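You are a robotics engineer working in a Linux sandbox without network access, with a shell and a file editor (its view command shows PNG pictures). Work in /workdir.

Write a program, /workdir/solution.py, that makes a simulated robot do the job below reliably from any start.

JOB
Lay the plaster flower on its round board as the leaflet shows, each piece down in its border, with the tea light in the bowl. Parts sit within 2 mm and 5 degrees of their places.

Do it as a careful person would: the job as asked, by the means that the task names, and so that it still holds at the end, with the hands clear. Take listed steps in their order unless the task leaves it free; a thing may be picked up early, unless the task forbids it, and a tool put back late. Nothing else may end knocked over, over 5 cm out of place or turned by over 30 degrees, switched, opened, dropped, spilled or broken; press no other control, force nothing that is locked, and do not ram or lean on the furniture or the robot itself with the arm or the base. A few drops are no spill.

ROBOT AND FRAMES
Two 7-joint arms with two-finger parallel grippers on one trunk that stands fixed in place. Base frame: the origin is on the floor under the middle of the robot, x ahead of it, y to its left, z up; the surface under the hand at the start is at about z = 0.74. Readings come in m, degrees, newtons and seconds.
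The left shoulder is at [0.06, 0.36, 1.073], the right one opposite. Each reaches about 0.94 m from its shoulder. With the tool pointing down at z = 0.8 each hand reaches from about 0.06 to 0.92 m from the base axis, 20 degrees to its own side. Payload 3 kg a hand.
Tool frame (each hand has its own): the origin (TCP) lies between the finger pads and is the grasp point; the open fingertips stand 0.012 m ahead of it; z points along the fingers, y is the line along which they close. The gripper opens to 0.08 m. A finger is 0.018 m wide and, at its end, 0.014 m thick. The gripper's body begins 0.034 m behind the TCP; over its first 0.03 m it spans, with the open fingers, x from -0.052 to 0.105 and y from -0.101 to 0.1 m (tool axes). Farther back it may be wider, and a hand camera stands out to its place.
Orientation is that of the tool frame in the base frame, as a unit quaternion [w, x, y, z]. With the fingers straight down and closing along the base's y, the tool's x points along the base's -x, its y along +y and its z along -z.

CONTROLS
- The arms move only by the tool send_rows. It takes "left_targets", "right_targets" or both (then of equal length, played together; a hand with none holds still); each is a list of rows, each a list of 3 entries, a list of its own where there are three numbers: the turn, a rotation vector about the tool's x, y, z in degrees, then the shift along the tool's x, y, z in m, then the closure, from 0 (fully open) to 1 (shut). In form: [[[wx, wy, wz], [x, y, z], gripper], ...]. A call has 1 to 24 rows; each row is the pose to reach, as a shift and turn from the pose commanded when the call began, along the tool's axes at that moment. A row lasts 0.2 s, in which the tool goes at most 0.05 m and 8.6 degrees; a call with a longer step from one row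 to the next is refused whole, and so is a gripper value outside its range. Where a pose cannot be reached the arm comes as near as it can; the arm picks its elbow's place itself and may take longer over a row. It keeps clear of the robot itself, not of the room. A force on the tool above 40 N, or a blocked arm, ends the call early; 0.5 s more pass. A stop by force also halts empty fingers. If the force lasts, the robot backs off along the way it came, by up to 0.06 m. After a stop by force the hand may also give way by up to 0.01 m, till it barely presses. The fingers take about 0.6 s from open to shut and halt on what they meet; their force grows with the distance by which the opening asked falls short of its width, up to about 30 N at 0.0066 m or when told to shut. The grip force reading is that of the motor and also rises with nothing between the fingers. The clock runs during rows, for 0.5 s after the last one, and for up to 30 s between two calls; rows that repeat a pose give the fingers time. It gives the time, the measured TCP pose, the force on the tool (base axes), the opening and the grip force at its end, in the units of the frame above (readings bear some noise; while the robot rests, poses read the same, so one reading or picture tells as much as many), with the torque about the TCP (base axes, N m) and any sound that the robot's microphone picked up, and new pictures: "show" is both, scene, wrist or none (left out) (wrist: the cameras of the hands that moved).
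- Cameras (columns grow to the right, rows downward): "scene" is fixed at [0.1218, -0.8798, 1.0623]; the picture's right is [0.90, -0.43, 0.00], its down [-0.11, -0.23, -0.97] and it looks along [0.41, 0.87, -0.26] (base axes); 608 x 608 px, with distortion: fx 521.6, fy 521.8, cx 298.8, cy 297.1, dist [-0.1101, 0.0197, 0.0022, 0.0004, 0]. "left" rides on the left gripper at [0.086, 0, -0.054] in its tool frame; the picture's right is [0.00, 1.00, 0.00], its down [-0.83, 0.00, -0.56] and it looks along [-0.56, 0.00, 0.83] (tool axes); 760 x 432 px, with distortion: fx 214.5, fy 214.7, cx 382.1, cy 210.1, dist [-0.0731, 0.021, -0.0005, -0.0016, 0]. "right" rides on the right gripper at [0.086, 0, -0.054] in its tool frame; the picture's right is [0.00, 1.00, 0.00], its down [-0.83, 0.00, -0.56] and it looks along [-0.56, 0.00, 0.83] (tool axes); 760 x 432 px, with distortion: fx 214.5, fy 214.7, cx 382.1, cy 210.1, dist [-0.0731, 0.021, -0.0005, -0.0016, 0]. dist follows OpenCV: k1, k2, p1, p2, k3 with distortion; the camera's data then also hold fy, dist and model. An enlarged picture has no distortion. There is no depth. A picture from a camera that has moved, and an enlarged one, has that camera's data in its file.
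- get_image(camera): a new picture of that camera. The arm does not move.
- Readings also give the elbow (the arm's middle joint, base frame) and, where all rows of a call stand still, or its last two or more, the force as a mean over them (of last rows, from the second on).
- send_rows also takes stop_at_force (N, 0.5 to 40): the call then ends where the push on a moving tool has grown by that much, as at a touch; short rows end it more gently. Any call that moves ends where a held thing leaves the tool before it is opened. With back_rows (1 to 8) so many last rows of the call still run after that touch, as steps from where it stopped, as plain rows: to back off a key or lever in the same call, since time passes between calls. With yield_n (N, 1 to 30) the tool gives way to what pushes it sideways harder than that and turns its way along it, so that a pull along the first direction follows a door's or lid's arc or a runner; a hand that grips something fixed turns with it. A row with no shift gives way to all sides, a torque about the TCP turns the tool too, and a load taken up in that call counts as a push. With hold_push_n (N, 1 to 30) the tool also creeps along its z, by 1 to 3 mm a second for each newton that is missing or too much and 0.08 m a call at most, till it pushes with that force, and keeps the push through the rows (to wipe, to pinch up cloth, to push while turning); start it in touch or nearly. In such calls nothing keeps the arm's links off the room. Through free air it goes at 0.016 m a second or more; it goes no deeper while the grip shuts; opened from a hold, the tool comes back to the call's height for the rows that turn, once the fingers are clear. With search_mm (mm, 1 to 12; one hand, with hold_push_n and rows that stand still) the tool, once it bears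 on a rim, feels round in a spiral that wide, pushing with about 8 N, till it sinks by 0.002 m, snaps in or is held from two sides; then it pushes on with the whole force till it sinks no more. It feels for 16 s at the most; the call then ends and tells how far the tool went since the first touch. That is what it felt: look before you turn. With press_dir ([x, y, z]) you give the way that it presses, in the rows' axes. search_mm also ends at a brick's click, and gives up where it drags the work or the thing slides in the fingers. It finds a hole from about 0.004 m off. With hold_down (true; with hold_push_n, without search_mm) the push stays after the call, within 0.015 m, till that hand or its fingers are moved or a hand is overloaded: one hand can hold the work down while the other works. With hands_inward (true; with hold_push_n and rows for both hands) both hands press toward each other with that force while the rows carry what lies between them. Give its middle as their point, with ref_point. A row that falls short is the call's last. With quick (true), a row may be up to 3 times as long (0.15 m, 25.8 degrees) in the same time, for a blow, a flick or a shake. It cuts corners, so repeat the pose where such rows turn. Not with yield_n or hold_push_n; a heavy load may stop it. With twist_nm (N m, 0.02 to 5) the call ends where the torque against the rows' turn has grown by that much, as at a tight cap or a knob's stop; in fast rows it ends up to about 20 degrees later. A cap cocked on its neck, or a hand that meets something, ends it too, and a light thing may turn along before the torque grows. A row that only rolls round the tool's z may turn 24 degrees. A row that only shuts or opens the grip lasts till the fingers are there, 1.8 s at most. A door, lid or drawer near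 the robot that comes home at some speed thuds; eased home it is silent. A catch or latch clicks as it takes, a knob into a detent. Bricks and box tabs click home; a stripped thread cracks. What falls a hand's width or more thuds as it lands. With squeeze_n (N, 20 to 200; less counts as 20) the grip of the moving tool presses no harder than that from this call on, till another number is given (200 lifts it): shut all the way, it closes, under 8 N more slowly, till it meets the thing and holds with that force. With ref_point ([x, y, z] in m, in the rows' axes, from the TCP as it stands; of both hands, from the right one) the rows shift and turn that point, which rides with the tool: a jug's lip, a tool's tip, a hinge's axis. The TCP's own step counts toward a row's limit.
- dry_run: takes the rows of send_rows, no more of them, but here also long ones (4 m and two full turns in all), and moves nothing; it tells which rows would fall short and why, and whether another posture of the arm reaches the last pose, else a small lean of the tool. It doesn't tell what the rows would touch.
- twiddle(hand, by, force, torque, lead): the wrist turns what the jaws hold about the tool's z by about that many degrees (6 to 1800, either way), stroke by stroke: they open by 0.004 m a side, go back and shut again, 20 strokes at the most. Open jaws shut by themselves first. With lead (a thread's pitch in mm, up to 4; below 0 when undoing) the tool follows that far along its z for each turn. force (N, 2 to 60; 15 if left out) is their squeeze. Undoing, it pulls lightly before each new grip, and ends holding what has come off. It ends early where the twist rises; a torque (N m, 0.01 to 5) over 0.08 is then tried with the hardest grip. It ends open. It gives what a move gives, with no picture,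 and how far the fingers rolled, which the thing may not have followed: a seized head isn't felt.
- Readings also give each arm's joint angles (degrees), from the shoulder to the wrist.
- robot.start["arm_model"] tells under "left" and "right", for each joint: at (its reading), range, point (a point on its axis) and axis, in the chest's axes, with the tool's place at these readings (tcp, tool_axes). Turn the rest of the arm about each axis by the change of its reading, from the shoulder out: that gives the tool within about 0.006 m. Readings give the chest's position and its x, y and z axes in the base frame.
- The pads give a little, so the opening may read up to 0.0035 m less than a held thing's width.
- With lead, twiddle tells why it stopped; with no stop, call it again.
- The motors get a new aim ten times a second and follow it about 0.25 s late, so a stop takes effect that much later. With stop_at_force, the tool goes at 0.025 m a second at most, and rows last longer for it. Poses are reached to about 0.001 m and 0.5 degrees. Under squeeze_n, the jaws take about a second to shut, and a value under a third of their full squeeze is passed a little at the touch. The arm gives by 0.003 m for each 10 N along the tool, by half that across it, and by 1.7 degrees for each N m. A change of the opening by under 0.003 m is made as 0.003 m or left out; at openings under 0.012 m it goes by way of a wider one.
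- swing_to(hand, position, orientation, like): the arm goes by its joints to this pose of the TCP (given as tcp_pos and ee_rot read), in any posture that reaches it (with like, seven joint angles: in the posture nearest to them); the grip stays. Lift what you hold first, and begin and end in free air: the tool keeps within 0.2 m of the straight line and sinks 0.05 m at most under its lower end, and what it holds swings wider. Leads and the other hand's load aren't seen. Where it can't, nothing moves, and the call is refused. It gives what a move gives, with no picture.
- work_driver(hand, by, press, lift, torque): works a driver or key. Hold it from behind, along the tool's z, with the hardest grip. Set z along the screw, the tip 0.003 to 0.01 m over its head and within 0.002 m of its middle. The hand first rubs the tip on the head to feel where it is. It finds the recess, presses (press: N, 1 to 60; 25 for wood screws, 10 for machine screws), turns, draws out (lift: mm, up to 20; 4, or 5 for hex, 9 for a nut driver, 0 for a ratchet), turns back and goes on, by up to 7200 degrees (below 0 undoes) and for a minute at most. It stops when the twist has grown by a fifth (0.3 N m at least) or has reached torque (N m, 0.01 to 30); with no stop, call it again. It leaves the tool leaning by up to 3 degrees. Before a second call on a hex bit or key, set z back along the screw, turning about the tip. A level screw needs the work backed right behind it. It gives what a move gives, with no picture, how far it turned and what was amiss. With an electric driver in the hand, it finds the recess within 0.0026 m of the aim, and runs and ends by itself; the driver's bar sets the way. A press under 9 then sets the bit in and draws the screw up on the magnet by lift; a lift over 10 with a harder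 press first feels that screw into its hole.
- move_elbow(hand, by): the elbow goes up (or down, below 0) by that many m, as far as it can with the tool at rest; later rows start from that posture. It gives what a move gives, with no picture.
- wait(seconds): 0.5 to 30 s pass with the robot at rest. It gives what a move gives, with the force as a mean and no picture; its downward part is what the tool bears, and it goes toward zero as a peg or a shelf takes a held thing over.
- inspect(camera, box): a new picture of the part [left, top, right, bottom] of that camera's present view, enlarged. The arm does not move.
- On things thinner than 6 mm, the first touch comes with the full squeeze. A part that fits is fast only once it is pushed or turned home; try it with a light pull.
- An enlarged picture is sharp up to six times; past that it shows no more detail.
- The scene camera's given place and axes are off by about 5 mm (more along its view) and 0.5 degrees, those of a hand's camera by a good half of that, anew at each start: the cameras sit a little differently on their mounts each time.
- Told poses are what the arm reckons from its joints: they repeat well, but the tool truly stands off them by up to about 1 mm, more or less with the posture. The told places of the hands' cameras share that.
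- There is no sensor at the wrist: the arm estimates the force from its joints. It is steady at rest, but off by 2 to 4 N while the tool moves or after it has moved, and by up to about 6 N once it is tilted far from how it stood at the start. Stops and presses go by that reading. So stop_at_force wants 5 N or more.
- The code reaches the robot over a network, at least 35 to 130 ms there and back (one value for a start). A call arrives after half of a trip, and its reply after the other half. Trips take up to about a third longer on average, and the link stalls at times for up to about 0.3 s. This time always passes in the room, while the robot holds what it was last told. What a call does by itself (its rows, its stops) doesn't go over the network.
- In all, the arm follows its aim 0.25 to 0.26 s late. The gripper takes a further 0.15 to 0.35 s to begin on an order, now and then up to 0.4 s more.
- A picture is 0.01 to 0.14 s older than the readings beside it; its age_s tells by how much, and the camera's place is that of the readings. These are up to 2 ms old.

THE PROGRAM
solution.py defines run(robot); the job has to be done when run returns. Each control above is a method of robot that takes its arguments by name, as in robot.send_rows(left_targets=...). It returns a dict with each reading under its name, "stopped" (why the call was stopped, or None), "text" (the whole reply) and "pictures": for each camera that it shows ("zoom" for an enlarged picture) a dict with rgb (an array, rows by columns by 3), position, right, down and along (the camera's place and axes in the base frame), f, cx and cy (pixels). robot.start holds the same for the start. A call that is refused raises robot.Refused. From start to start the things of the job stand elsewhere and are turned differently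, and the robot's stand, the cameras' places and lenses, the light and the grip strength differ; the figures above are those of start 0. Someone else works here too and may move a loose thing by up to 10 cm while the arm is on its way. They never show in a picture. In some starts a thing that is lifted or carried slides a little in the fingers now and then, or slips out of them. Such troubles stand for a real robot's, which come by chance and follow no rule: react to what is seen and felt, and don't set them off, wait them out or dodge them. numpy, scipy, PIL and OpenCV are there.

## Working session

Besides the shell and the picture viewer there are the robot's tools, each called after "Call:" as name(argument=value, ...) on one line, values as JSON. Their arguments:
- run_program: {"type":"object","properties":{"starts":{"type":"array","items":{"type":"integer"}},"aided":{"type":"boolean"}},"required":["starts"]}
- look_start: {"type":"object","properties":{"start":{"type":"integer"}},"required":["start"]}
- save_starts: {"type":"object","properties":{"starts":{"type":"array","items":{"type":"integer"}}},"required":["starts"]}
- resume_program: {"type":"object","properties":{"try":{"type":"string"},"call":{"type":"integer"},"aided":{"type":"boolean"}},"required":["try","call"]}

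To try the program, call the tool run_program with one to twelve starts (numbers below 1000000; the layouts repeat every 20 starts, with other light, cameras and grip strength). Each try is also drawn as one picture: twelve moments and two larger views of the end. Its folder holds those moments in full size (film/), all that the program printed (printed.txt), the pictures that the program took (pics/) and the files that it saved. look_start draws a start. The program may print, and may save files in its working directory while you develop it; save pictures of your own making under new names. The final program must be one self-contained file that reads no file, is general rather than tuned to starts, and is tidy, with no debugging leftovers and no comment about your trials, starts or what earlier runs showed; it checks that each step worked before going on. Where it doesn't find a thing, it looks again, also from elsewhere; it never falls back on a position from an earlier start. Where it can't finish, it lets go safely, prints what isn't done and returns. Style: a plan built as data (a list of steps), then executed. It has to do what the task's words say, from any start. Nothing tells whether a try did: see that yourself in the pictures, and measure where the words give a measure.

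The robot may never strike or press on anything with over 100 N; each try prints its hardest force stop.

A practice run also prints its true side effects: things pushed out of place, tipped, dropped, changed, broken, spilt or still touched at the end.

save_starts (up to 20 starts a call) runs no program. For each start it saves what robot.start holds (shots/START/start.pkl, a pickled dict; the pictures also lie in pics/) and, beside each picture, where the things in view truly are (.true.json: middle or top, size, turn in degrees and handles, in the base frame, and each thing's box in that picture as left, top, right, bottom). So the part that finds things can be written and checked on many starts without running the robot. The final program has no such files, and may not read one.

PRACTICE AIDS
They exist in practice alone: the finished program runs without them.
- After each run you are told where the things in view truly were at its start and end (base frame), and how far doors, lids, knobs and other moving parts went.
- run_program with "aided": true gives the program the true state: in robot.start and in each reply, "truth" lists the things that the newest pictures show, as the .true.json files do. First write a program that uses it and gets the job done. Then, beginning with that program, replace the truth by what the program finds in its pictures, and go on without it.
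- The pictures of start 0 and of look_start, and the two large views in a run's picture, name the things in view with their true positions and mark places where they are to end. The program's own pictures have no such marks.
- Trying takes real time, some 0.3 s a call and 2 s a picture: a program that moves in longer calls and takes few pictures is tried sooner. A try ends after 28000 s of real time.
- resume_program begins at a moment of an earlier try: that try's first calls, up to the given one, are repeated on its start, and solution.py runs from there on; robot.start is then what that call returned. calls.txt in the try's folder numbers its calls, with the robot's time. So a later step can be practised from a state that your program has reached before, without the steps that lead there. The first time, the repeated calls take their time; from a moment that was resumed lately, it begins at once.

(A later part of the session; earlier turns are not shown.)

```bash
cd /workdir; mkdir -p my; cat > my/montage.py <<'E'
import pickle, numpy as np, cv2, json
for grp in range(2):
    ims=[]
    for s in range(grp*10,grp*10+10):
        d=pickle.load(open(f'shots/{s}/start.pkl','rb'))
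        im=d['pictures']['scene']['rgb'][130:530].copy()
        cv2.putText(im,str(s),(5,25),0,0.9,(255,0,0),2)
        ims.append(im)
    ims+= [np.zeros_like(ims[0])]*2
    M=np.vstack([np.hstack(ims[i*3:i*3+3]) for i in range(4)])
    cv2.imwrite(f'my/m_scene{grp}.png',M[...,::-1])
for s in range(20):
    T={}
    for c in ('scene','left','right'):
        for t in json.load(open(f'shots/{s}/pics/000_{c}.true.json'))['things']:
            T[(t['name'],tuple(t['centre']))]=t
    d=pickle.load(open(f'shots/{s}/start.pkl','rb'))
    print(s,d['left_tcp_pos'],d['right_tcp_pos'],d['chest position'],d['pictures']['scene']['position'], d['pictures']['left']['rgb'].shape, d['pictures']['left']['f'],d['pictures']['scene']['f'])
    for t in T.values(): print('   ',t['name'],t['centre'],t['size'],t['yaw'],t['tilt'])
E
python3 my/montage.py
```

```text
0 [0.5215, 0.1925, 1.0635] [0.5046, -0.1952, 1.0115] [-0.0001, 0.0001, 1.0729] [ 0.1218 -0.8798  1.0623] (432, 760, 3) 214.5 521.6
    flower board [0.541, -0.016, 0.749] [0.296, 0.296, 0.018] -93.0 0
    pink plaster petal [0.469, 0.254, 0.749] [0.062, 0.038, 0.018] -9.0 0
    orange plaster petal [0.689, -0.3, 0.749] [0.062, 0.038, 0.018] 77.0 0
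    pink plaster petal [0.582, 0.348, 0.749] [0.062, 0.038, 0.018] 80.0 0
    orange plaster petal [0.424, -0.293, 0.749] [0.062, 0.038, 0.018] -168.0 0
    pink plaster petal [0.671, 0.23, 0.749] [0.062, 0.038, 0.018] 142.0 0
    orange plaster petal [0.392, -0.387, 0.749] [0.062, 0.038, 0.018] 83.0 0
    green plaster leaf [0.349, -0.17, 0.749] [0.046, 0.029, 0.018] 109.0 0
    yellow plaster leaf [0.347, 0.206, 0.749] [0.046, 0.029, 0.018] 80.0 0
    green plaster leaf [0.484, -0.377, 0.749] [0.046, 0.029, 0.018] -82.0 0
    yellow plaster leaf [0.591, 0.219, 0.749] [0.046, 0.029, 0.018] 29.0 0
    green plaster leaf [0.66, -0.385, 0.749] [0.046, 0.029, 0.018] 17.0 0
    yellow plaster leaf [0.445, 0.348, 0.749] [0.046, 0.029, 0.018] -166.0 0
    lamp bowl [0.713, 0.443, 0.751] [0.054, 0.054, 0.022] 150.0 0
    tea light [0.58, -0.29, 0.749] [0.038, 0.038, 0.018] 2.0 0
    leaflet [0.845, 0.037, 0.873] [0.42, 0.193, 0.265] -93.0 0
1 [0.6362, 0.1906, 1.0494] [0.4438, -0.2941, 0.9849] [-0.0, -0.0, 1.0731] [0.3713 0.8995 1.1385] (432, 760, 3) 214.5 635.4
    flower board [0.411, -0.053, 0.749] [0.296, 0.296, 0.018] -91.0 0
    pink plaster petal [0.413, 0.415, 0.749] [0.062, 0.038, 0.018] 104.0 0
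    orange plaster petal [0.367, -0.57, 0.749] [0.062, 0.038, 0.018] -44.0 0
    pink plaster petal [0.308, 0.312, 0.749] [0.062, 0.038, 0.018] -75.0 0
    orange plaster petal [0.596, -0.335, 0.749] [0.062, 0.038, 0.018] 43.0 0
    pink plaster petal [0.384, 0.171, 0.749] [0.062, 0.038, 0.018] -128.0 0
    orange plaster petal [0.619, -0.426, 0.749] [0.062, 0.038, 0.018] 66.0 0
    green plaster leaf [0.356, -0.459, 0.749] [0.046, 0.029, 0.018] 158.0 0
    yellow plaster leaf [0.397, 0.284, 0.749] [0.046, 0.029, 0.018] -167.0 0
    green plaster leaf [0.343, -0.265, 0.749] [0.046, 0.029, 0.018] -16.0 0
    yellow plaster leaf [0.302, 0.208, 0.749] [0.046, 0.029, 0.018] -162.0 0
    green plaster leaf [0.507, -0.315, 0.749] [0.046, 0.029, 0.018] -63.0 0
    yellow plaster leaf [0.485, 0.231, 0.749] [0.046, 0.029, 0.018] -81.0 0
    lamp bowl [0.515, 0.34, 0.751] [0.054, 0.054, 0.022] 77.0 0
    tea light [0.428, -0.295, 0.749] [0.038, 0.038, 0.018] -104.0 0
    leaflet [0.734, 0.043, 0.873] [0.42, 0.193, 0.265] -98.0 0
2 [0.5087, 0.2719, 0.9888] [0.608, -0.1938, 1.0065] [0.0001, 0.0, 1.073] [ 0.0759 -1.1826  1.4128] (432, 760, 3) 214.5 727.9
    flower board [0.421, 0.04, 0.749] [0.296, 0.296, 0.018] 84.0 0
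    pink plaster petal [0.29, 0.439, 0.749] [0.062, 0.038, 0.018] -128.0 0
    orange plaster petal [0.641, -0.288, 0.749] [0.062, 0.038, 0.018] -153.0 0
    pink plaster petal [0.239, 0.268, 0.749] [0.062, 0.038, 0.018] -82.0 0
    orange plaster petal [0.326, -0.293, 0.749] [0.062, 0.038, 0.018] -151.0 0
    pink plaster petal [0.475, 0.347, 0.749] [0.062, 0.038, 0.018] 133.0 0
    orange plaster petal [0.368, -0.371, 0.749] [0.062, 0.038, 0.018] -163.0 0
    green plaster leaf [0.416, -0.218, 0.749] [0.046, 0.029, 0.018] 32.0 0
    yellow plaster leaf [0.347, 0.288, 0.749] [0.046, 0.029, 0.018] -57.0 0
    green plaster leaf [0.491, -0.268, 0.749] [0.046, 0.029, 0.018] -60.0 0
    yellow plaster leaf [0.473, 0.246, 0.749] [0.046, 0.029, 0.018] -29.0 0
    green plaster leaf [0.507, -0.172, 0.749] [0.046, 0.029, 0.018] 10.0 0
    yellow plaster leaf [0.6, 0.36, 0.749] [0.046, 0.029, 0.018] 115.0 0
    lamp bowl [0.44, 0.46, 0.751] [0.054, 0.054, 0.022] 28.0 0
    tea light [0.582, -0.384, 0.749] [0.038, 0.038, 0.018] 86.0 0
    leaflet [0.731, 0.012, 0.873] [0.42, 0.193, 0.265] -89.0 0
3 [0.469, 0.305, 0.9845] [0.5834, -0.1999, 1.033] [-0.0, 0.0, 1.0729] [-0.0085  0.8673  1.179 ] (432, 760, 3) 214.5 609.1
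    flower board [0.538, 0.067, 0.749] [0.296, 0.296, 0.018] 85.0 0
    pink plaster petal [0.372, 0.285, 0.749] [0.062, 0.038, 0.018] 2.0 0
    orange plaster petal [0.702, -0.278, 0.749] [0.062, 0.038, 0.018] -101.0 0
    pink plaster petal [0.531, 0.39, 0.749] [0.062, 0.038, 0.018] -72.0 0
    orange plaster petal [0.48, -0.142, 0.749] [0.062, 0.038, 0.018] 166.0 0
    pink plaster petal [0.572, 0.302, 0.749] [0.062, 0.038, 0.018] -37.0 0
    orange plaster petal [0.551, -0.254, 0.749] [0.062, 0.038, 0.018] -5.0 0
    green plaster leaf [0.337, -0.024, 0.749] [0.046, 0.029, 0.018] -96.0 0
    yellow plaster leaf [0.595, 0.45, 0.749] [0.046, 0.029, 0.018] -101.0 0
    green plaster leaf [0.445, -0.28, 0.749] [0.046, 0.029, 0.018] 121.0 0
    yellow plaster leaf [0.413, 0.383, 0.749] [0.046, 0.029, 0.018] 119.0 0
    green plaster leaf [0.707, -0.165, 0.749] [0.046, 0.029, 0.018] -149.0 0
    yellow plaster leaf [0.53, 0.523, 0.749] [0.046, 0.029, 0.018] 1.0 0
    lamp bowl [0.704, 0.298, 0.751] [0.054, 0.054, 0.022] 30.0 0
    tea light [0.621, -0.404, 0.749] [0.038, 0.038, 0.018] 72.0 0
4 [0.5895, 0.3473, 1.0311] [0.6271, -0.1172, 1.0141] [0.0002, 0.0001, 1.073] [0.0461 1.2569 1.3346] (432, 760, 3) 214.5 727.9
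    flower board [0.427, 0.043, 0.749] [0.296, 0.296, 0.018] -91.0 0
    pink plaster petal [0.331, 0.326, 0.749] [0.062, 0.038, 0.018] -105.0 0
    orange plaster petal [0.564, -0.277, 0.749] [0.062, 0.038, 0.018] 129.0 0
    pink plaster petal [0.455, 0.466, 0.749] [0.062, 0.038, 0.018] -2.0 0
    orange plaster petal [0.431, -0.249, 0.749] [0.062, 0.038, 0.018] -120.0 0
    pink plaster petal [0.433, 0.255, 0.749] [0.062, 0.038, 0.018] 135.0 0
    orange plaster petal [0.573, -0.185, 0.749] [0.062, 0.038, 0.018] 74.0 0
    green plaster leaf [0.33, -0.163, 0.749] [0.046, 0.029, 0.018] -72.0 0
    yellow plaster leaf [0.288, 0.246, 0.749] [0.046, 0.029, 0.018] -11.0 0
    green plaster leaf [0.372, -0.319, 0.749] [0.046, 0.029, 0.018] -169.0 0
    yellow plaster leaf [0.418, 0.343, 0.749] [0.046, 0.029, 0.018] -29.0 0
    green plaster leaf [0.415, -0.159, 0.749] [0.046, 0.029, 0.018] 11.0 0
    yellow plaster leaf [0.564, 0.306, 0.749] [0.046, 0.029, 0.018] 1.0 0
    lamp bowl [0.3, 0.494, 0.751] [0.054, 0.054, 0.022] 40.0 0
    tea light [0.348, -0.382, 0.749] [0.038, 0.038, 0.018] -130.0 0
    leaflet [0.734, 0.021, 0.873] [0.42, 0.193, 0.265] -93.0 0
5 [0.5021, 0.1523, 1.0025] [0.5847, -0.2858, 1.05] [0.0001, -0.0001, 1.0731] [ 0.033  -0.832   1.1957] (432, 760, 3) 214.5 515.2
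    flower board [0.545, -0.064, 0.749] [0.296, 0.296, 0.018] -89.0 0
    pink plaster petal [0.456, 0.18, 0.749] [0.062, 0.038, 0.018] 130.0 0
    orange plaster petal [0.442, -0.505, 0.749] [0.062, 0.038, 0.018] -159.0 0
    pink plaster petal [0.533, 0.308, 0.749] [0.062, 0.038, 0.018] 63.0 0
    orange plaster petal [0.635, -0.298, 0.749] [0.062, 0.038, 0.018] -29.0 0
    pink plaster petal [0.592, 0.408, 0.749] [0.062, 0.038, 0.018] 55.0 0
    orange plaster petal [0.539, -0.33, 0.749] [0.062, 0.038, 0.018] 53.0 0
    green plaster leaf [0.709, -0.424, 0.749] [0.046, 0.029, 0.018] 137.0 0
    yellow plaster leaf [0.361, 0.218, 0.749] [0.046, 0.029, 0.018] 124.0 0
    green plaster leaf [0.522, -0.409, 0.749] [0.046, 0.029, 0.018] 56.0 0
    yellow plaster leaf [0.351, -0.021, 0.749] [0.046, 0.029, 0.018] -67.0 0
    green plaster leaf [0.618, -0.472, 0.749] [0.046, 0.029, 0.018] -110.0 0
    yellow plaster leaf [0.541, 0.161, 0.749] [0.046, 0.029, 0.018] -58.0 0
    lamp bowl [0.636, 0.237, 0.751] [0.054, 0.054, 0.022] 59.0 0
    tea light [0.381, -0.359, 0.749] [0.038, 0.038, 0.018] -160.0 0
    leaflet [0.858, -0.113, 0.873] [0.42, 0.193, 0.265] -94.0 0
6 [0.6475, 0.0375, 1.0411] [0.5201, -0.445, 1.0817] [-0.0002, 0.0, 1.0731] [ 0.0922 -0.9638  1.0858] (432, 760, 3) 214.5 630.2
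    flower board [0.457, -0.106, 0.749] [0.296, 0.296, 0.018] -92.0 0
    pink plaster petal [0.364, 0.144, 0.749] [0.062, 0.038, 0.018] -64.0 0
    orange plaster petal [0.493, -0.326, 0.749] [0.062, 0.038, 0.018] -150.0 0
    pink plaster petal [0.613, 0.142, 0.749] [0.062, 0.038, 0.018] 92.0 0
    orange plaster petal [0.401, -0.366, 0.749] [0.062, 0.038, 0.018] -1.0 0
    pink plaster petal [0.445, 0.16, 0.749] [0.062, 0.038, 0.018] 93.0 0
    orange plaster petal [0.492, -0.504, 0.749] [0.062, 0.038, 0.018] -86.0 0
    green plaster leaf [0.681, -0.372, 0.749] [0.046, 0.029, 0.018] -168.0 0
    yellow plaster leaf [0.532, 0.18, 0.749] [0.046, 0.029, 0.018] 22.0 0
    green plaster leaf [0.321, -0.407, 0.749] [0.046, 0.029, 0.018] -43.0 0
    yellow plaster leaf [0.487, 0.265, 0.749] [0.046, 0.029, 0.018] -107.0 0
    green plaster leaf [0.578, -0.329, 0.749] [0.046, 0.029, 0.018] 89.0 0
    yellow plaster leaf [0.668, 0.236, 0.749] [0.046, 0.029, 0.018] 54.0 0
    lamp bowl [0.388, 0.378, 0.751] [0.054, 0.054, 0.022] -86.0 0
    tea light [0.6, -0.451, 0.749] [0.038, 0.038, 0.018] -2.0 0
    leaflet [0.777, -0.111, 0.873] [0.42, 0.193, 0.265] -82.0 0
7 [0.6518, 0.2107, 1.0228] [0.5891, -0.2615, 1.0552] [0.0, 0.0, 1.0729] [ 0.3589 -0.9803  1.2973] (432, 760, 3) 214.5 539.6
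    flower board [0.715, -0.046, 0.749] [0.296, 0.296, 0.018] -179.0 0
    pink plaster petal [0.505, 0.133, 0.749] [0.062, 0.038, 0.018] 119.0 0
    orange plaster petal [0.514, -0.425, 0.749] [0.062, 0.038, 0.018] 103.0 0
    pink plaster petal [0.668, 0.42, 0.749] [0.062, 0.038, 0.018] -46.0 0
    orange plaster petal [0.561, -0.247, 0.749] [0.062, 0.038, 0.018] -100.0 0
    pink plaster petal [0.592, 0.215, 0.749] [0.062, 0.038, 0.018] -2.0 0
    orange plaster petal [0.775, -0.324, 0.749] [0.062, 0.038, 0.018] -25.0 0
    green plaster leaf [0.731, -0.246, 0.749] [0.046, 0.029, 0.018] -172.0 0
    yellow plaster leaf [0.851, 0.198, 0.749] [0.046, 0.029, 0.018] -120.0 0
    green plaster leaf [0.803, -0.396, 0.749] [0.046, 0.029, 0.018] 74.0 0
    yellow plaster leaf [0.514, 0.221, 0.749] [0.046, 0.029, 0.018] -18.0 0
    green plaster leaf [0.71, -0.461, 0.749] [0.046, 0.029, 0.018] 41.0 0
    yellow plaster leaf [0.505, 0.028, 0.749] [0.046, 0.029, 0.018] -40.0 0
    lamp bowl [0.674, 0.172, 0.751] [0.054, 0.054, 0.022] 175.0 0
    tea light [0.873, -0.554, 0.749] [0.038, 0.038, 0.018] 4.0 0
8 [0.581, 0.231, 1.0343] [0.6083, -0.2221, 0.997] [0.0, -0.0001, 1.073] [0.3272 0.8912 1.2049] (432, 760, 3) 214.5 497.6
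    flower board [0.525, -0.05, 0.749] [0.296, 0.296, 0.018] -90.0 0
    pink plaster petal [0.425, 0.145, 0.749] [0.062, 0.038, 0.018] 23.0 0
    orange plaster petal [0.616, -0.308, 0.749] [0.062, 0.038, 0.018] 35.0 0
    pink plaster petal [0.371, 0.354, 0.749] [0.062, 0.038, 0.018] 9.0 0
    orange plaster petal [0.396, -0.309, 0.749] [0.062, 0.038, 0.018] -31.0 0
    pink plaster petal [0.516, 0.158, 0.749] [0.062, 0.038, 0.018] -34.0 0
    orange plaster petal [0.397, -0.235, 0.749] [0.062, 0.038, 0.018] -170.0 0
    green plaster leaf [0.54, -0.277, 0.749] [0.046, 0.029, 0.018] 178.0 0
    yellow plaster leaf [0.502, 0.415, 0.749] [0.046, 0.029, 0.018] -115.0 0
    green plaster leaf [0.399, -0.383, 0.749] [0.046, 0.029, 0.018] -30.0 0
    yellow plaster leaf [0.582, 0.243, 0.749] [0.046, 0.029, 0.018] 123.0 0
    green plaster leaf [0.508, -0.5, 0.749] [0.046, 0.029, 0.018] -132.0 0
    yellow plaster leaf [0.515, 0.333, 0.749] [0.046, 0.029, 0.018] -15.0 0
    lamp bowl [0.602, 0.323, 0.751] [0.054, 0.054, 0.022] 114.0 0
    tea light [0.723, -0.419, 0.749] [0.038, 0.038, 0.018] 159.0 0
    leaflet [0.818, 0.015, 0.873] [0.42, 0.193, 0.265] -95.0 0
9 [0.4807, 0.0643, 0.982] [0.5412, -0.3982, 1.0553] [0.0, 0.0002, 1.0731] [-7.0000e-04 -1.3844e+00  1.1837e+00] (432, 760, 3) 214.5 727.9
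    flower board [0.431, -0.108, 0.749] [0.296, 0.296, 0.018] -86.0 0
    pink plaster petal [0.296, 0.106, 0.749] [0.062, 0.038, 0.018] 5.0 0
    orange plaster petal [0.479, -0.336, 0.749] [0.062, 0.038, 0.018] -175.0 0
    pink plaster petal [0.259, 0.203, 0.749] [0.062, 0.038, 0.018] -67.0 0
    orange plaster petal [0.223, 0.017, 0.749] [0.062, 0.038, 0.018] -90.0 0
    pink plaster petal [0.422, 0.111, 0.749] [0.062, 0.038, 0.018] 121.0 0
    orange plaster petal [0.421, -0.489, 0.749] [0.062, 0.038, 0.018] 81.0 0
    green plaster leaf [0.282, -0.346, 0.749] [0.046, 0.029, 0.018] 30.0 0
    yellow plaster leaf [0.417, 0.243, 0.749] [0.046, 0.029, 0.018] -19.0 0
    green plaster leaf [0.316, -0.546, 0.749] [0.046, 0.029, 0.018] -55.0 0
    yellow plaster leaf [0.339, 0.223, 0.749] [0.046, 0.029, 0.018] 121.0 0
    green plaster leaf [0.525, -0.475, 0.749] [0.046, 0.029, 0.018] 111.0 0
    yellow plaster leaf [0.581, 0.304, 0.749] [0.046, 0.029, 0.018] -110.0 0
    lamp bowl [0.505, 0.172, 0.751] [0.054, 0.054, 0.022] -176.0 0
    tea light [0.362, -0.33, 0.749] [0.038, 0.038, 0.018] -70.0 0
    leaflet [0.767, -0.235, 0.873] [0.42, 0.193, 0.265] -83.0 0
10 [0.5705, 0.1965, 1.0868] [0.5423, -0.2874, 1.0208] [0.0, -0.0002, 1.073] [0.0485 0.9285 1.1727] (432, 760, 3) 214.5 688.4
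    flower board [0.422, 0.036, 0.749] [0.296, 0.296, 0.018] -89.0 0
    pink plaster petal [0.273, 0.403, 0.749] [0.062, 0.038, 0.018] -13.0 0
    orange plaster petal [0.475, -0.173, 0.749] [0.062, 0.038, 0.018] -30.0 0
    pink plaster petal [0.234, 0.01, 0.749] [0.062, 0.038, 0.018] -91.0 0
    orange plaster petal [0.314, -0.239, 0.749] [0.062, 0.038, 0.018] -5.0 0
    pink plaster petal [0.276, 0.231, 0.749] [0.062, 0.038, 0.018] -4.0 0
    orange plaster petal [0.344, -0.456, 0.749] [0.062, 0.038, 0.018] -91.0 0
    green plaster leaf [0.297, -0.38, 0.749] [0.046, 0.029, 0.018] -46.0 0
    yellow plaster leaf [0.607, 0.294, 0.749] [0.046, 0.029, 0.018] -61.0 0
    green plaster leaf [0.301, -0.163, 0.749] [0.046, 0.029, 0.018] -26.0 0
    yellow plaster leaf [0.648, 0.381, 0.749] [0.046, 0.029, 0.018] -147.0 0
    green plaster leaf [0.542, -0.242, 0.749] [0.046, 0.029, 0.018] -170.0 0
    yellow plaster leaf [0.513, 0.26, 0.749] [0.046, 0.029, 0.018] 174.0 0
    lamp bowl [0.488, 0.48, 0.751] [0.054, 0.054, 0.022] 51.0 0
    tea light [0.429, -0.286, 0.749] [0.038, 0.038, 0.018] -160.0 0
    leaflet [0.714, 0.032, 0.873] [0.42, 0.193, 0.265] -90.0 0
11 [0.476, 0.3218, 1.0653] [0.6124, -0.1391, 1.0073] [-0.0, 0.0001, 1.0731] [0.276  1.0237 1.2579] (432, 760, 3) 214.5 599.1
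    flower board [0.475, 0.1, 0.749] [0.296, 0.296, 0.018] -90.0 0
    pink plaster petal [0.443, 0.356, 0.749] [0.062, 0.038, 0.018] -58.0 0
    orange plaster petal [0.687, -0.097, 0.749] [0.062, 0.038, 0.018] -148.0 0
    pink plaster petal [0.584, 0.375, 0.749] [0.062, 0.038, 0.018] 154.0 0
    orange plaster petal [0.382, -0.122, 0.749] [0.062, 0.038, 0.018] 94.0 0
    pink plaster petal [0.587, 0.305, 0.749] [0.062, 0.038, 0.018] 175.0 0
    orange plaster petal [0.433, -0.343, 0.749] [0.062, 0.038, 0.018] -38.0 0
    green plaster leaf [0.458, -0.147, 0.749] [0.046, 0.029, 0.018] 174.0 0
    yellow plaster leaf [0.373, 0.314, 0.749] [0.046, 0.029, 0.018] 76.0 0
    green plaster leaf [0.374, -0.241, 0.749] [0.046, 0.029, 0.018] 109.0 0
    yellow plaster leaf [0.575, 0.497, 0.749] [0.046, 0.029, 0.018] 72.0 0
    green plaster leaf [0.679, -0.215, 0.749] [0.046, 0.029, 0.018] -157.0 0
    yellow plaster leaf [0.663, 0.383, 0.749] [0.046, 0.029, 0.018] -85.0 0
    lamp bowl [0.547, 0.579, 0.751] [0.054, 0.054, 0.022] -121.0 0
    tea light [0.601, -0.112, 0.749] [0.038, 0.038, 0.018] -11.0 0
    leaflet [0.816, 0.19, 0.873] [0.42, 0.193, 0.265] -94.0 0
12 [0.5031, 0.1084, 1.0311] [0.5672, -0.385, 1.0784] [-0.0, 0.0001, 1.0731] [ 0.0121 -1.1579  1.4375] (432, 760, 3) 214.5 727.9
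    flower board [0.503, -0.156, 0.749] [0.296, 0.296, 0.018] -89.0 0
    pink plaster petal [0.481, 0.237, 0.749] [0.062, 0.038, 0.018] 166.0 0
    orange plaster petal [0.576, -0.373, 0.749] [0.062, 0.038, 0.018] -145.0 0
    pink plaster petal [0.61, 0.108, 0.749] [0.062, 0.038, 0.018] -179.0 0
    orange plaster petal [0.356, -0.372, 0.749] [0.062, 0.038, 0.018] -11.0 0
    pink plaster petal [0.518, 0.083, 0.749] [0.062, 0.038, 0.018] -142.0 0
    orange plaster petal [0.721, -0.467, 0.749] [0.062, 0.038, 0.018] -83.0 0
    green plaster leaf [0.474, -0.382, 0.749] [0.046, 0.029, 0.018] 179.0 0
    yellow plaster leaf [0.587, 0.263, 0.749] [0.046, 0.029, 0.018] -76.0 0
    green plaster leaf [0.713, -0.342, 0.749] [0.046, 0.029, 0.018] -38.0 0
    yellow plaster leaf [0.587, 0.179, 0.749] [0.046, 0.029, 0.018] 18.0 0
    green plaster leaf [0.626, -0.463, 0.749] [0.046, 0.029, 0.018] 145.0 0
    yellow plaster leaf [0.716, 0.118, 0.749] [0.046, 0.029, 0.018] 79.0 0
    lamp bowl [0.395, 0.09, 0.751] [0.054, 0.054, 0.022] 16.0 0
    tea light [0.466, -0.46, 0.749] [0.038, 0.038, 0.018] 157.0 0
    leaflet [0.875, -0.169, 0.873] [0.42, 0.193, 0.265] -84.0 0
13 [0.5254, 0.1902, 1.0649] [0.5211, -0.3713, 1.0645] [-0.0, -0.0, 1.0731] [0.2745 0.8998 1.1297] (432, 760, 3) 214.5 550.3
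    flower board [0.434, -0.083, 0.749] [0.296, 0.296, 0.018] 4.0 0
    pink plaster petal [0.307, 0.163, 0.749] [0.062, 0.038, 0.018] 130.0 0
    orange plaster petal [0.723, -0.407, 0.749] [0.062, 0.038, 0.018] -25.0 0
    pink plaster petal [0.522, 0.352, 0.749] [0.062, 0.038, 0.018] 133.0 0
    orange plaster petal [0.339, -0.387, 0.749] [0.062, 0.038, 0.018] -123.0 0
    pink plaster petal [0.543, 0.16, 0.749] [0.062, 0.038, 0.018] -48.0 0
    orange plaster petal [0.568, -0.448, 0.749] [0.062, 0.038, 0.018] -177.0 0
    green plaster leaf [0.309, -0.289, 0.749] [0.046, 0.029, 0.018] 93.0 0
    yellow plaster leaf [0.393, 0.119, 0.749] [0.046, 0.029, 0.018] 19.0 0
    green plaster leaf [0.5, -0.376, 0.749] [0.046, 0.029, 0.018] -139.0 0
    yellow plaster leaf [0.322, 0.317, 0.749] [0.046, 0.029, 0.018] 49.0 0
    green plaster leaf [0.568, -0.317, 0.749] [0.046, 0.029, 0.018] -90.0 0
    yellow plaster leaf [0.459, 0.242, 0.749] [0.046, 0.029, 0.018] -166.0 0
    lamp bowl [0.708, 0.379, 0.751] [0.054, 0.054, 0.022] -169.0 0
    tea light [0.386, -0.295, 0.749] [0.038, 0.038, 0.018] -98.0 0
    leaflet [0.763, 0.029, 0.873] [0.42, 0.193, 0.265] -100.0 0
14 [0.4556, 0.3253, 1.0201] [0.6547, -0.2088, 1.0104] [0.0002, -0.0002, 1.0731] [ 0.2005 -0.8027  1.2676] (432, 760, 3) 214.5 612.4
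    flower board [0.454, 0.055, 0.749] [0.296, 0.296, 0.018] -91.0 0
    pink plaster petal [0.357, 0.267, 0.749] [0.062, 0.038, 0.018] 12.0 0
    orange plaster petal [0.392, -0.379, 0.749] [0.062, 0.038, 0.018] -106.0 0
    pink plaster petal [0.6, 0.289, 0.749] [0.062, 0.038, 0.018] -8.0 0
    orange plaster petal [0.605, -0.156, 0.749] [0.062, 0.038, 0.018] 124.0 0
    pink plaster petal [0.447, 0.443, 0.749] [0.062, 0.038, 0.018] -82.0 0
    orange plaster petal [0.409, -0.161, 0.749] [0.062, 0.038, 0.018] -93.0 0
    green plaster leaf [0.534, -0.32, 0.749] [0.046, 0.029, 0.018] -61.0 0
    yellow plaster leaf [0.353, 0.475, 0.749] [0.046, 0.029, 0.018] 66.0 0
    green plaster leaf [0.527, -0.204, 0.749] [0.046, 0.029, 0.018] -58.0 0
    yellow plaster leaf [0.515, 0.261, 0.749] [0.046, 0.029, 0.018] -20.0 0
    green plaster leaf [0.633, -0.237, 0.749] [0.046, 0.029, 0.018] -151.0 0
    yellow plaster leaf [0.593, 0.401, 0.749] [0.046, 0.029, 0.018] 170.0 0
    lamp bowl [0.321, 0.376, 0.751] [0.054, 0.054, 0.022] -176.0 0
    tea light [0.33, -0.176, 0.749] [0.038, 0.038, 0.018] 109.0 0
    leaflet [0.817, 0.137, 0.873] [0.42, 0.193, 0.265] -82.0 0
15 [0.6222, 0.3086, 0.9889] [0.6232, -0.1322, 1.0191] [-0.0001, 0.0, 1.0732] [0.2874 0.9969 1.101 ] (432, 760, 3) 214.5 525.9
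    flower board [0.519, 0.032, 0.749] [0.296, 0.296, 0.018] -174.0 0
    pink plaster petal [0.369, 0.275, 0.749] [0.062, 0.038, 0.018] -167.0 0
    orange plaster petal [0.603, -0.429, 0.749] [0.062, 0.038, 0.018] -1.0 0
    pink plaster petal [0.409, 0.47, 0.749] [0.062, 0.038, 0.018] 64.0 0
    orange plaster petal [0.46, -0.422, 0.749] [0.062, 0.038, 0.018] 88.0 0
    pink plaster petal [0.512, 0.273, 0.749] [0.062, 0.038, 0.018] -3.0 0
    orange plaster petal [0.657, -0.201, 0.749] [0.062, 0.038, 0.018] 176.0 0
    green plaster leaf [0.363, -0.319, 0.749] [0.046, 0.029, 0.018] -37.0 0
    yellow plaster leaf [0.698, 0.379, 0.749] [0.046, 0.029, 0.018] -118.0 0
    green plaster leaf [0.727, -0.267, 0.749] [0.046, 0.029, 0.018] -111.0 0
    yellow plaster leaf [0.614, 0.321, 0.749] [0.046, 0.029, 0.018] -96.0 0
    green plaster leaf [0.426, -0.274, 0.749] [0.046, 0.029, 0.018] 85.0 0
    yellow plaster leaf [0.401, 0.356, 0.749] [0.046, 0.029, 0.018] -75.0 0
    lamp bowl [0.552, 0.408, 0.751] [0.054, 0.054, 0.022] -60.0 0
    tea light [0.549, -0.304, 0.749] [0.038, 0.038, 0.018] -87.0 0
    leaflet [0.813, 0.056, 0.873] [0.42, 0.193, 0.265] -94.0 0
16 [0.5871, 0.1916, 1.0507] [0.5548, -0.248, 1.0075] [0.0, 0.0001, 1.0729] [0.1391 0.9017 1.1557] (432, 760, 3) 214.5 526.0
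    flower board [0.628, -0.046, 0.749] [0.296, 0.296, 0.018] -3.0 0
    pink plaster petal [0.465, 0.245, 0.749] [0.062, 0.038, 0.018] -83.0 0
    orange plaster petal [0.729, -0.276, 0.749] [0.062, 0.038, 0.018] 106.0 0
    pink plaster petal [0.679, 0.471, 0.749] [0.062, 0.038, 0.018] -115.0 0
    orange plaster petal [0.548, -0.33, 0.749] [0.062, 0.038, 0.018] -76.0 0
    pink plaster petal [0.695, 0.218, 0.749] [0.062, 0.038, 0.018] -101.0 0
    orange plaster petal [0.533, -0.453, 0.749] [0.062, 0.038, 0.018] 58.0 0
    green plaster leaf [0.785, -0.53, 0.749] [0.046, 0.029, 0.018] -97.0 0
    yellow plaster leaf [0.454, 0.168, 0.749] [0.046, 0.029, 0.018] -133.0 0
    green plaster leaf [0.672, -0.525, 0.749] [0.046, 0.029, 0.018] 85.0 0
    yellow plaster leaf [0.533, 0.188, 0.749] [0.046, 0.029, 0.018] -150.0 0
    green plaster leaf [0.665, -0.363, 0.749] [0.046, 0.029, 0.018] 86.0 0
    yellow plaster leaf [0.555, 0.349, 0.749] [0.046, 0.029, 0.018] -89.0 0
    lamp bowl [0.822, 0.292, 0.751] [0.054, 0.054, 0.022] -35.0 0
    tea light [0.797, -0.346, 0.749] [0.038, 0.038, 0.018] 25.0 0
    leaflet [0.916, 0.004, 0.873] [0.42, 0.193, 0.265] -87.0 0
17 [0.5467, 0.1917, 1.0036] [0.5922, -0.1899, 1.0051] [0.0001, 0.0, 1.073] [ 0.0735 -0.8244  1.1477] (432, 760, 3) 214.5 624.4
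    flower board [0.644, 0.048, 0.749] [0.296, 0.296, 0.018] -91.0 0
    pink plaster petal [0.525, 0.255, 0.749] [0.062, 0.038, 0.018] 4.0 0
    orange plaster petal [0.542, -0.272, 0.749] [0.062, 0.038, 0.018] 172.0 0
    pink plaster petal [0.653, 0.264, 0.749] [0.062, 0.038, 0.018] -129.0 0
    orange plaster petal [0.452, -0.215, 0.749] [0.062, 0.038, 0.018] -16.0 0
    pink plaster petal [0.755, 0.264, 0.749] [0.062, 0.038, 0.018] 100.0 0
    orange plaster petal [0.626, -0.435, 0.749] [0.062, 0.038, 0.018] -90.0 0
    green plaster leaf [0.866, -0.235, 0.749] [0.046, 0.029, 0.018] -129.0 0
    yellow plaster leaf [0.548, 0.338, 0.749] [0.046, 0.029, 0.018] 85.0 0
    green plaster leaf [0.455, -0.377, 0.749] [0.046, 0.029, 0.018] -110.0 0
    yellow plaster leaf [0.804, 0.365, 0.749] [0.046, 0.029, 0.018] 63.0 0
    green plaster leaf [0.722, -0.221, 0.749] [0.046, 0.029, 0.018] -174.0 0
    yellow plaster leaf [0.56, 0.439, 0.749] [0.046, 0.029, 0.018] 6.0 0
    lamp bowl [0.671, 0.492, 0.751] [0.054, 0.054, 0.022] -118.0 0
    tea light [0.702, -0.335, 0.749] [0.038, 0.038, 0.018] -84.0 0
    leaflet [0.932, 0.056, 0.873] [0.42, 0.193, 0.265] -84.0 0
18 [0.5244, 0.1091, 1.032] [0.5319, -0.3769, 0.999] [-0.0001, 0.0, 1.073] [ 0.1619 -0.9873  1.2487] (432, 760, 3) 214.5 523.3
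    flower board [0.475, -0.1, 0.749] [0.296, 0.296, 0.018] -90.0 0
    pink plaster petal [0.31, 0.098, 0.749] [0.062, 0.038, 0.018] -160.0 0
    orange plaster petal [0.438, -0.554, 0.749] [0.062, 0.038, 0.018] -7.0 0
    pink plaster petal [0.636, 0.102, 0.749] [0.062, 0.038, 0.018] 139.0 0
    orange plaster petal [0.462, -0.352, 0.749] [0.062, 0.038, 0.018] 91.0 0
    pink plaster petal [0.48, 0.281, 0.749] [0.062, 0.038, 0.018] -104.0 0
    orange plaster petal [0.38, -0.304, 0.749] [0.062, 0.038, 0.018] -14.0 0
    green plaster leaf [0.464, -0.459, 0.749] [0.046, 0.029, 0.018] 138.0 0
    yellow plaster leaf [0.686, 0.236, 0.749] [0.046, 0.029, 0.018] 80.0 0
    green plaster leaf [0.375, -0.454, 0.749] [0.046, 0.029, 0.018] -79.0 0
    yellow plaster leaf [0.398, 0.281, 0.749] [0.046, 0.029, 0.018] -35.0 0
    green plaster leaf [0.278, -0.244, 0.749] [0.046, 0.029, 0.018] 113.0 0
    yellow plaster leaf [0.614, 0.203, 0.749] [0.046, 0.029, 0.018] -29.0 0
    lamp bowl [0.416, 0.122, 0.751] [0.054, 0.054, 0.022] -48.0 0
    tea light [0.696, -0.487, 0.749] [0.038, 0.038, 0.018] -89.0 0
    leaflet [0.777, -0.199, 0.873] [0.42, 0.193, 0.265] -92.0 0
19 [0.6123, 0.1579, 1.0241] [0.546, -0.4281, 1.0646] [-0.0002, 0.0001, 1.073] [0.2488 0.8132 1.3137] (432, 760, 3) 214.5 603.5
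    flower board [0.437, -0.114, 0.749] [0.296, 0.296, 0.018] -88.0 0
    pink plaster petal [0.55, 0.343, 0.749] [0.062, 0.038, 0.018] -26.0 0
    orange plaster petal [0.645, -0.555, 0.749] [0.062, 0.038, 0.018] 115.0 0
    pink plaster petal [0.522, 0.154, 0.749] [0.062, 0.038, 0.018] -78.0 0
    orange plaster petal [0.369, -0.31, 0.749] [0.062, 0.038, 0.018] 179.0 0
    pink plaster petal [0.64, 0.101, 0.749] [0.062, 0.038, 0.018] -23.0 0
    orange plaster petal [0.64, -0.278, 0.749] [0.062, 0.038, 0.018] 45.0 0
    green plaster leaf [0.566, -0.32, 0.749] [0.046, 0.029, 0.018] -91.0 0
    yellow plaster leaf [0.389, 0.171, 0.749] [0.046, 0.029, 0.018] 17.0 0
    green plaster leaf [0.369, -0.492, 0.749] [0.046, 0.029, 0.018] -116.0 0
    yellow plaster leaf [0.486, 0.239, 0.749] [0.046, 0.029, 0.018] 134.0 0
    green plaster leaf [0.56, -0.441, 0.749] [0.046, 0.029, 0.018] 124.0 0
    yellow plaster leaf [0.398, 0.289, 0.749] [0.046, 0.029, 0.018] 102.0 0
    lamp bowl [0.692, 0.241, 0.751] [0.054, 0.054, 0.022] -7.0 0
    tea light [0.327, -0.376, 0.749] [0.038, 0.038, 0.018] -2.0 0
    leaflet [0.812, -0.065, 0.873] [0.42, 0.193, 0.265] -94.0 0
```

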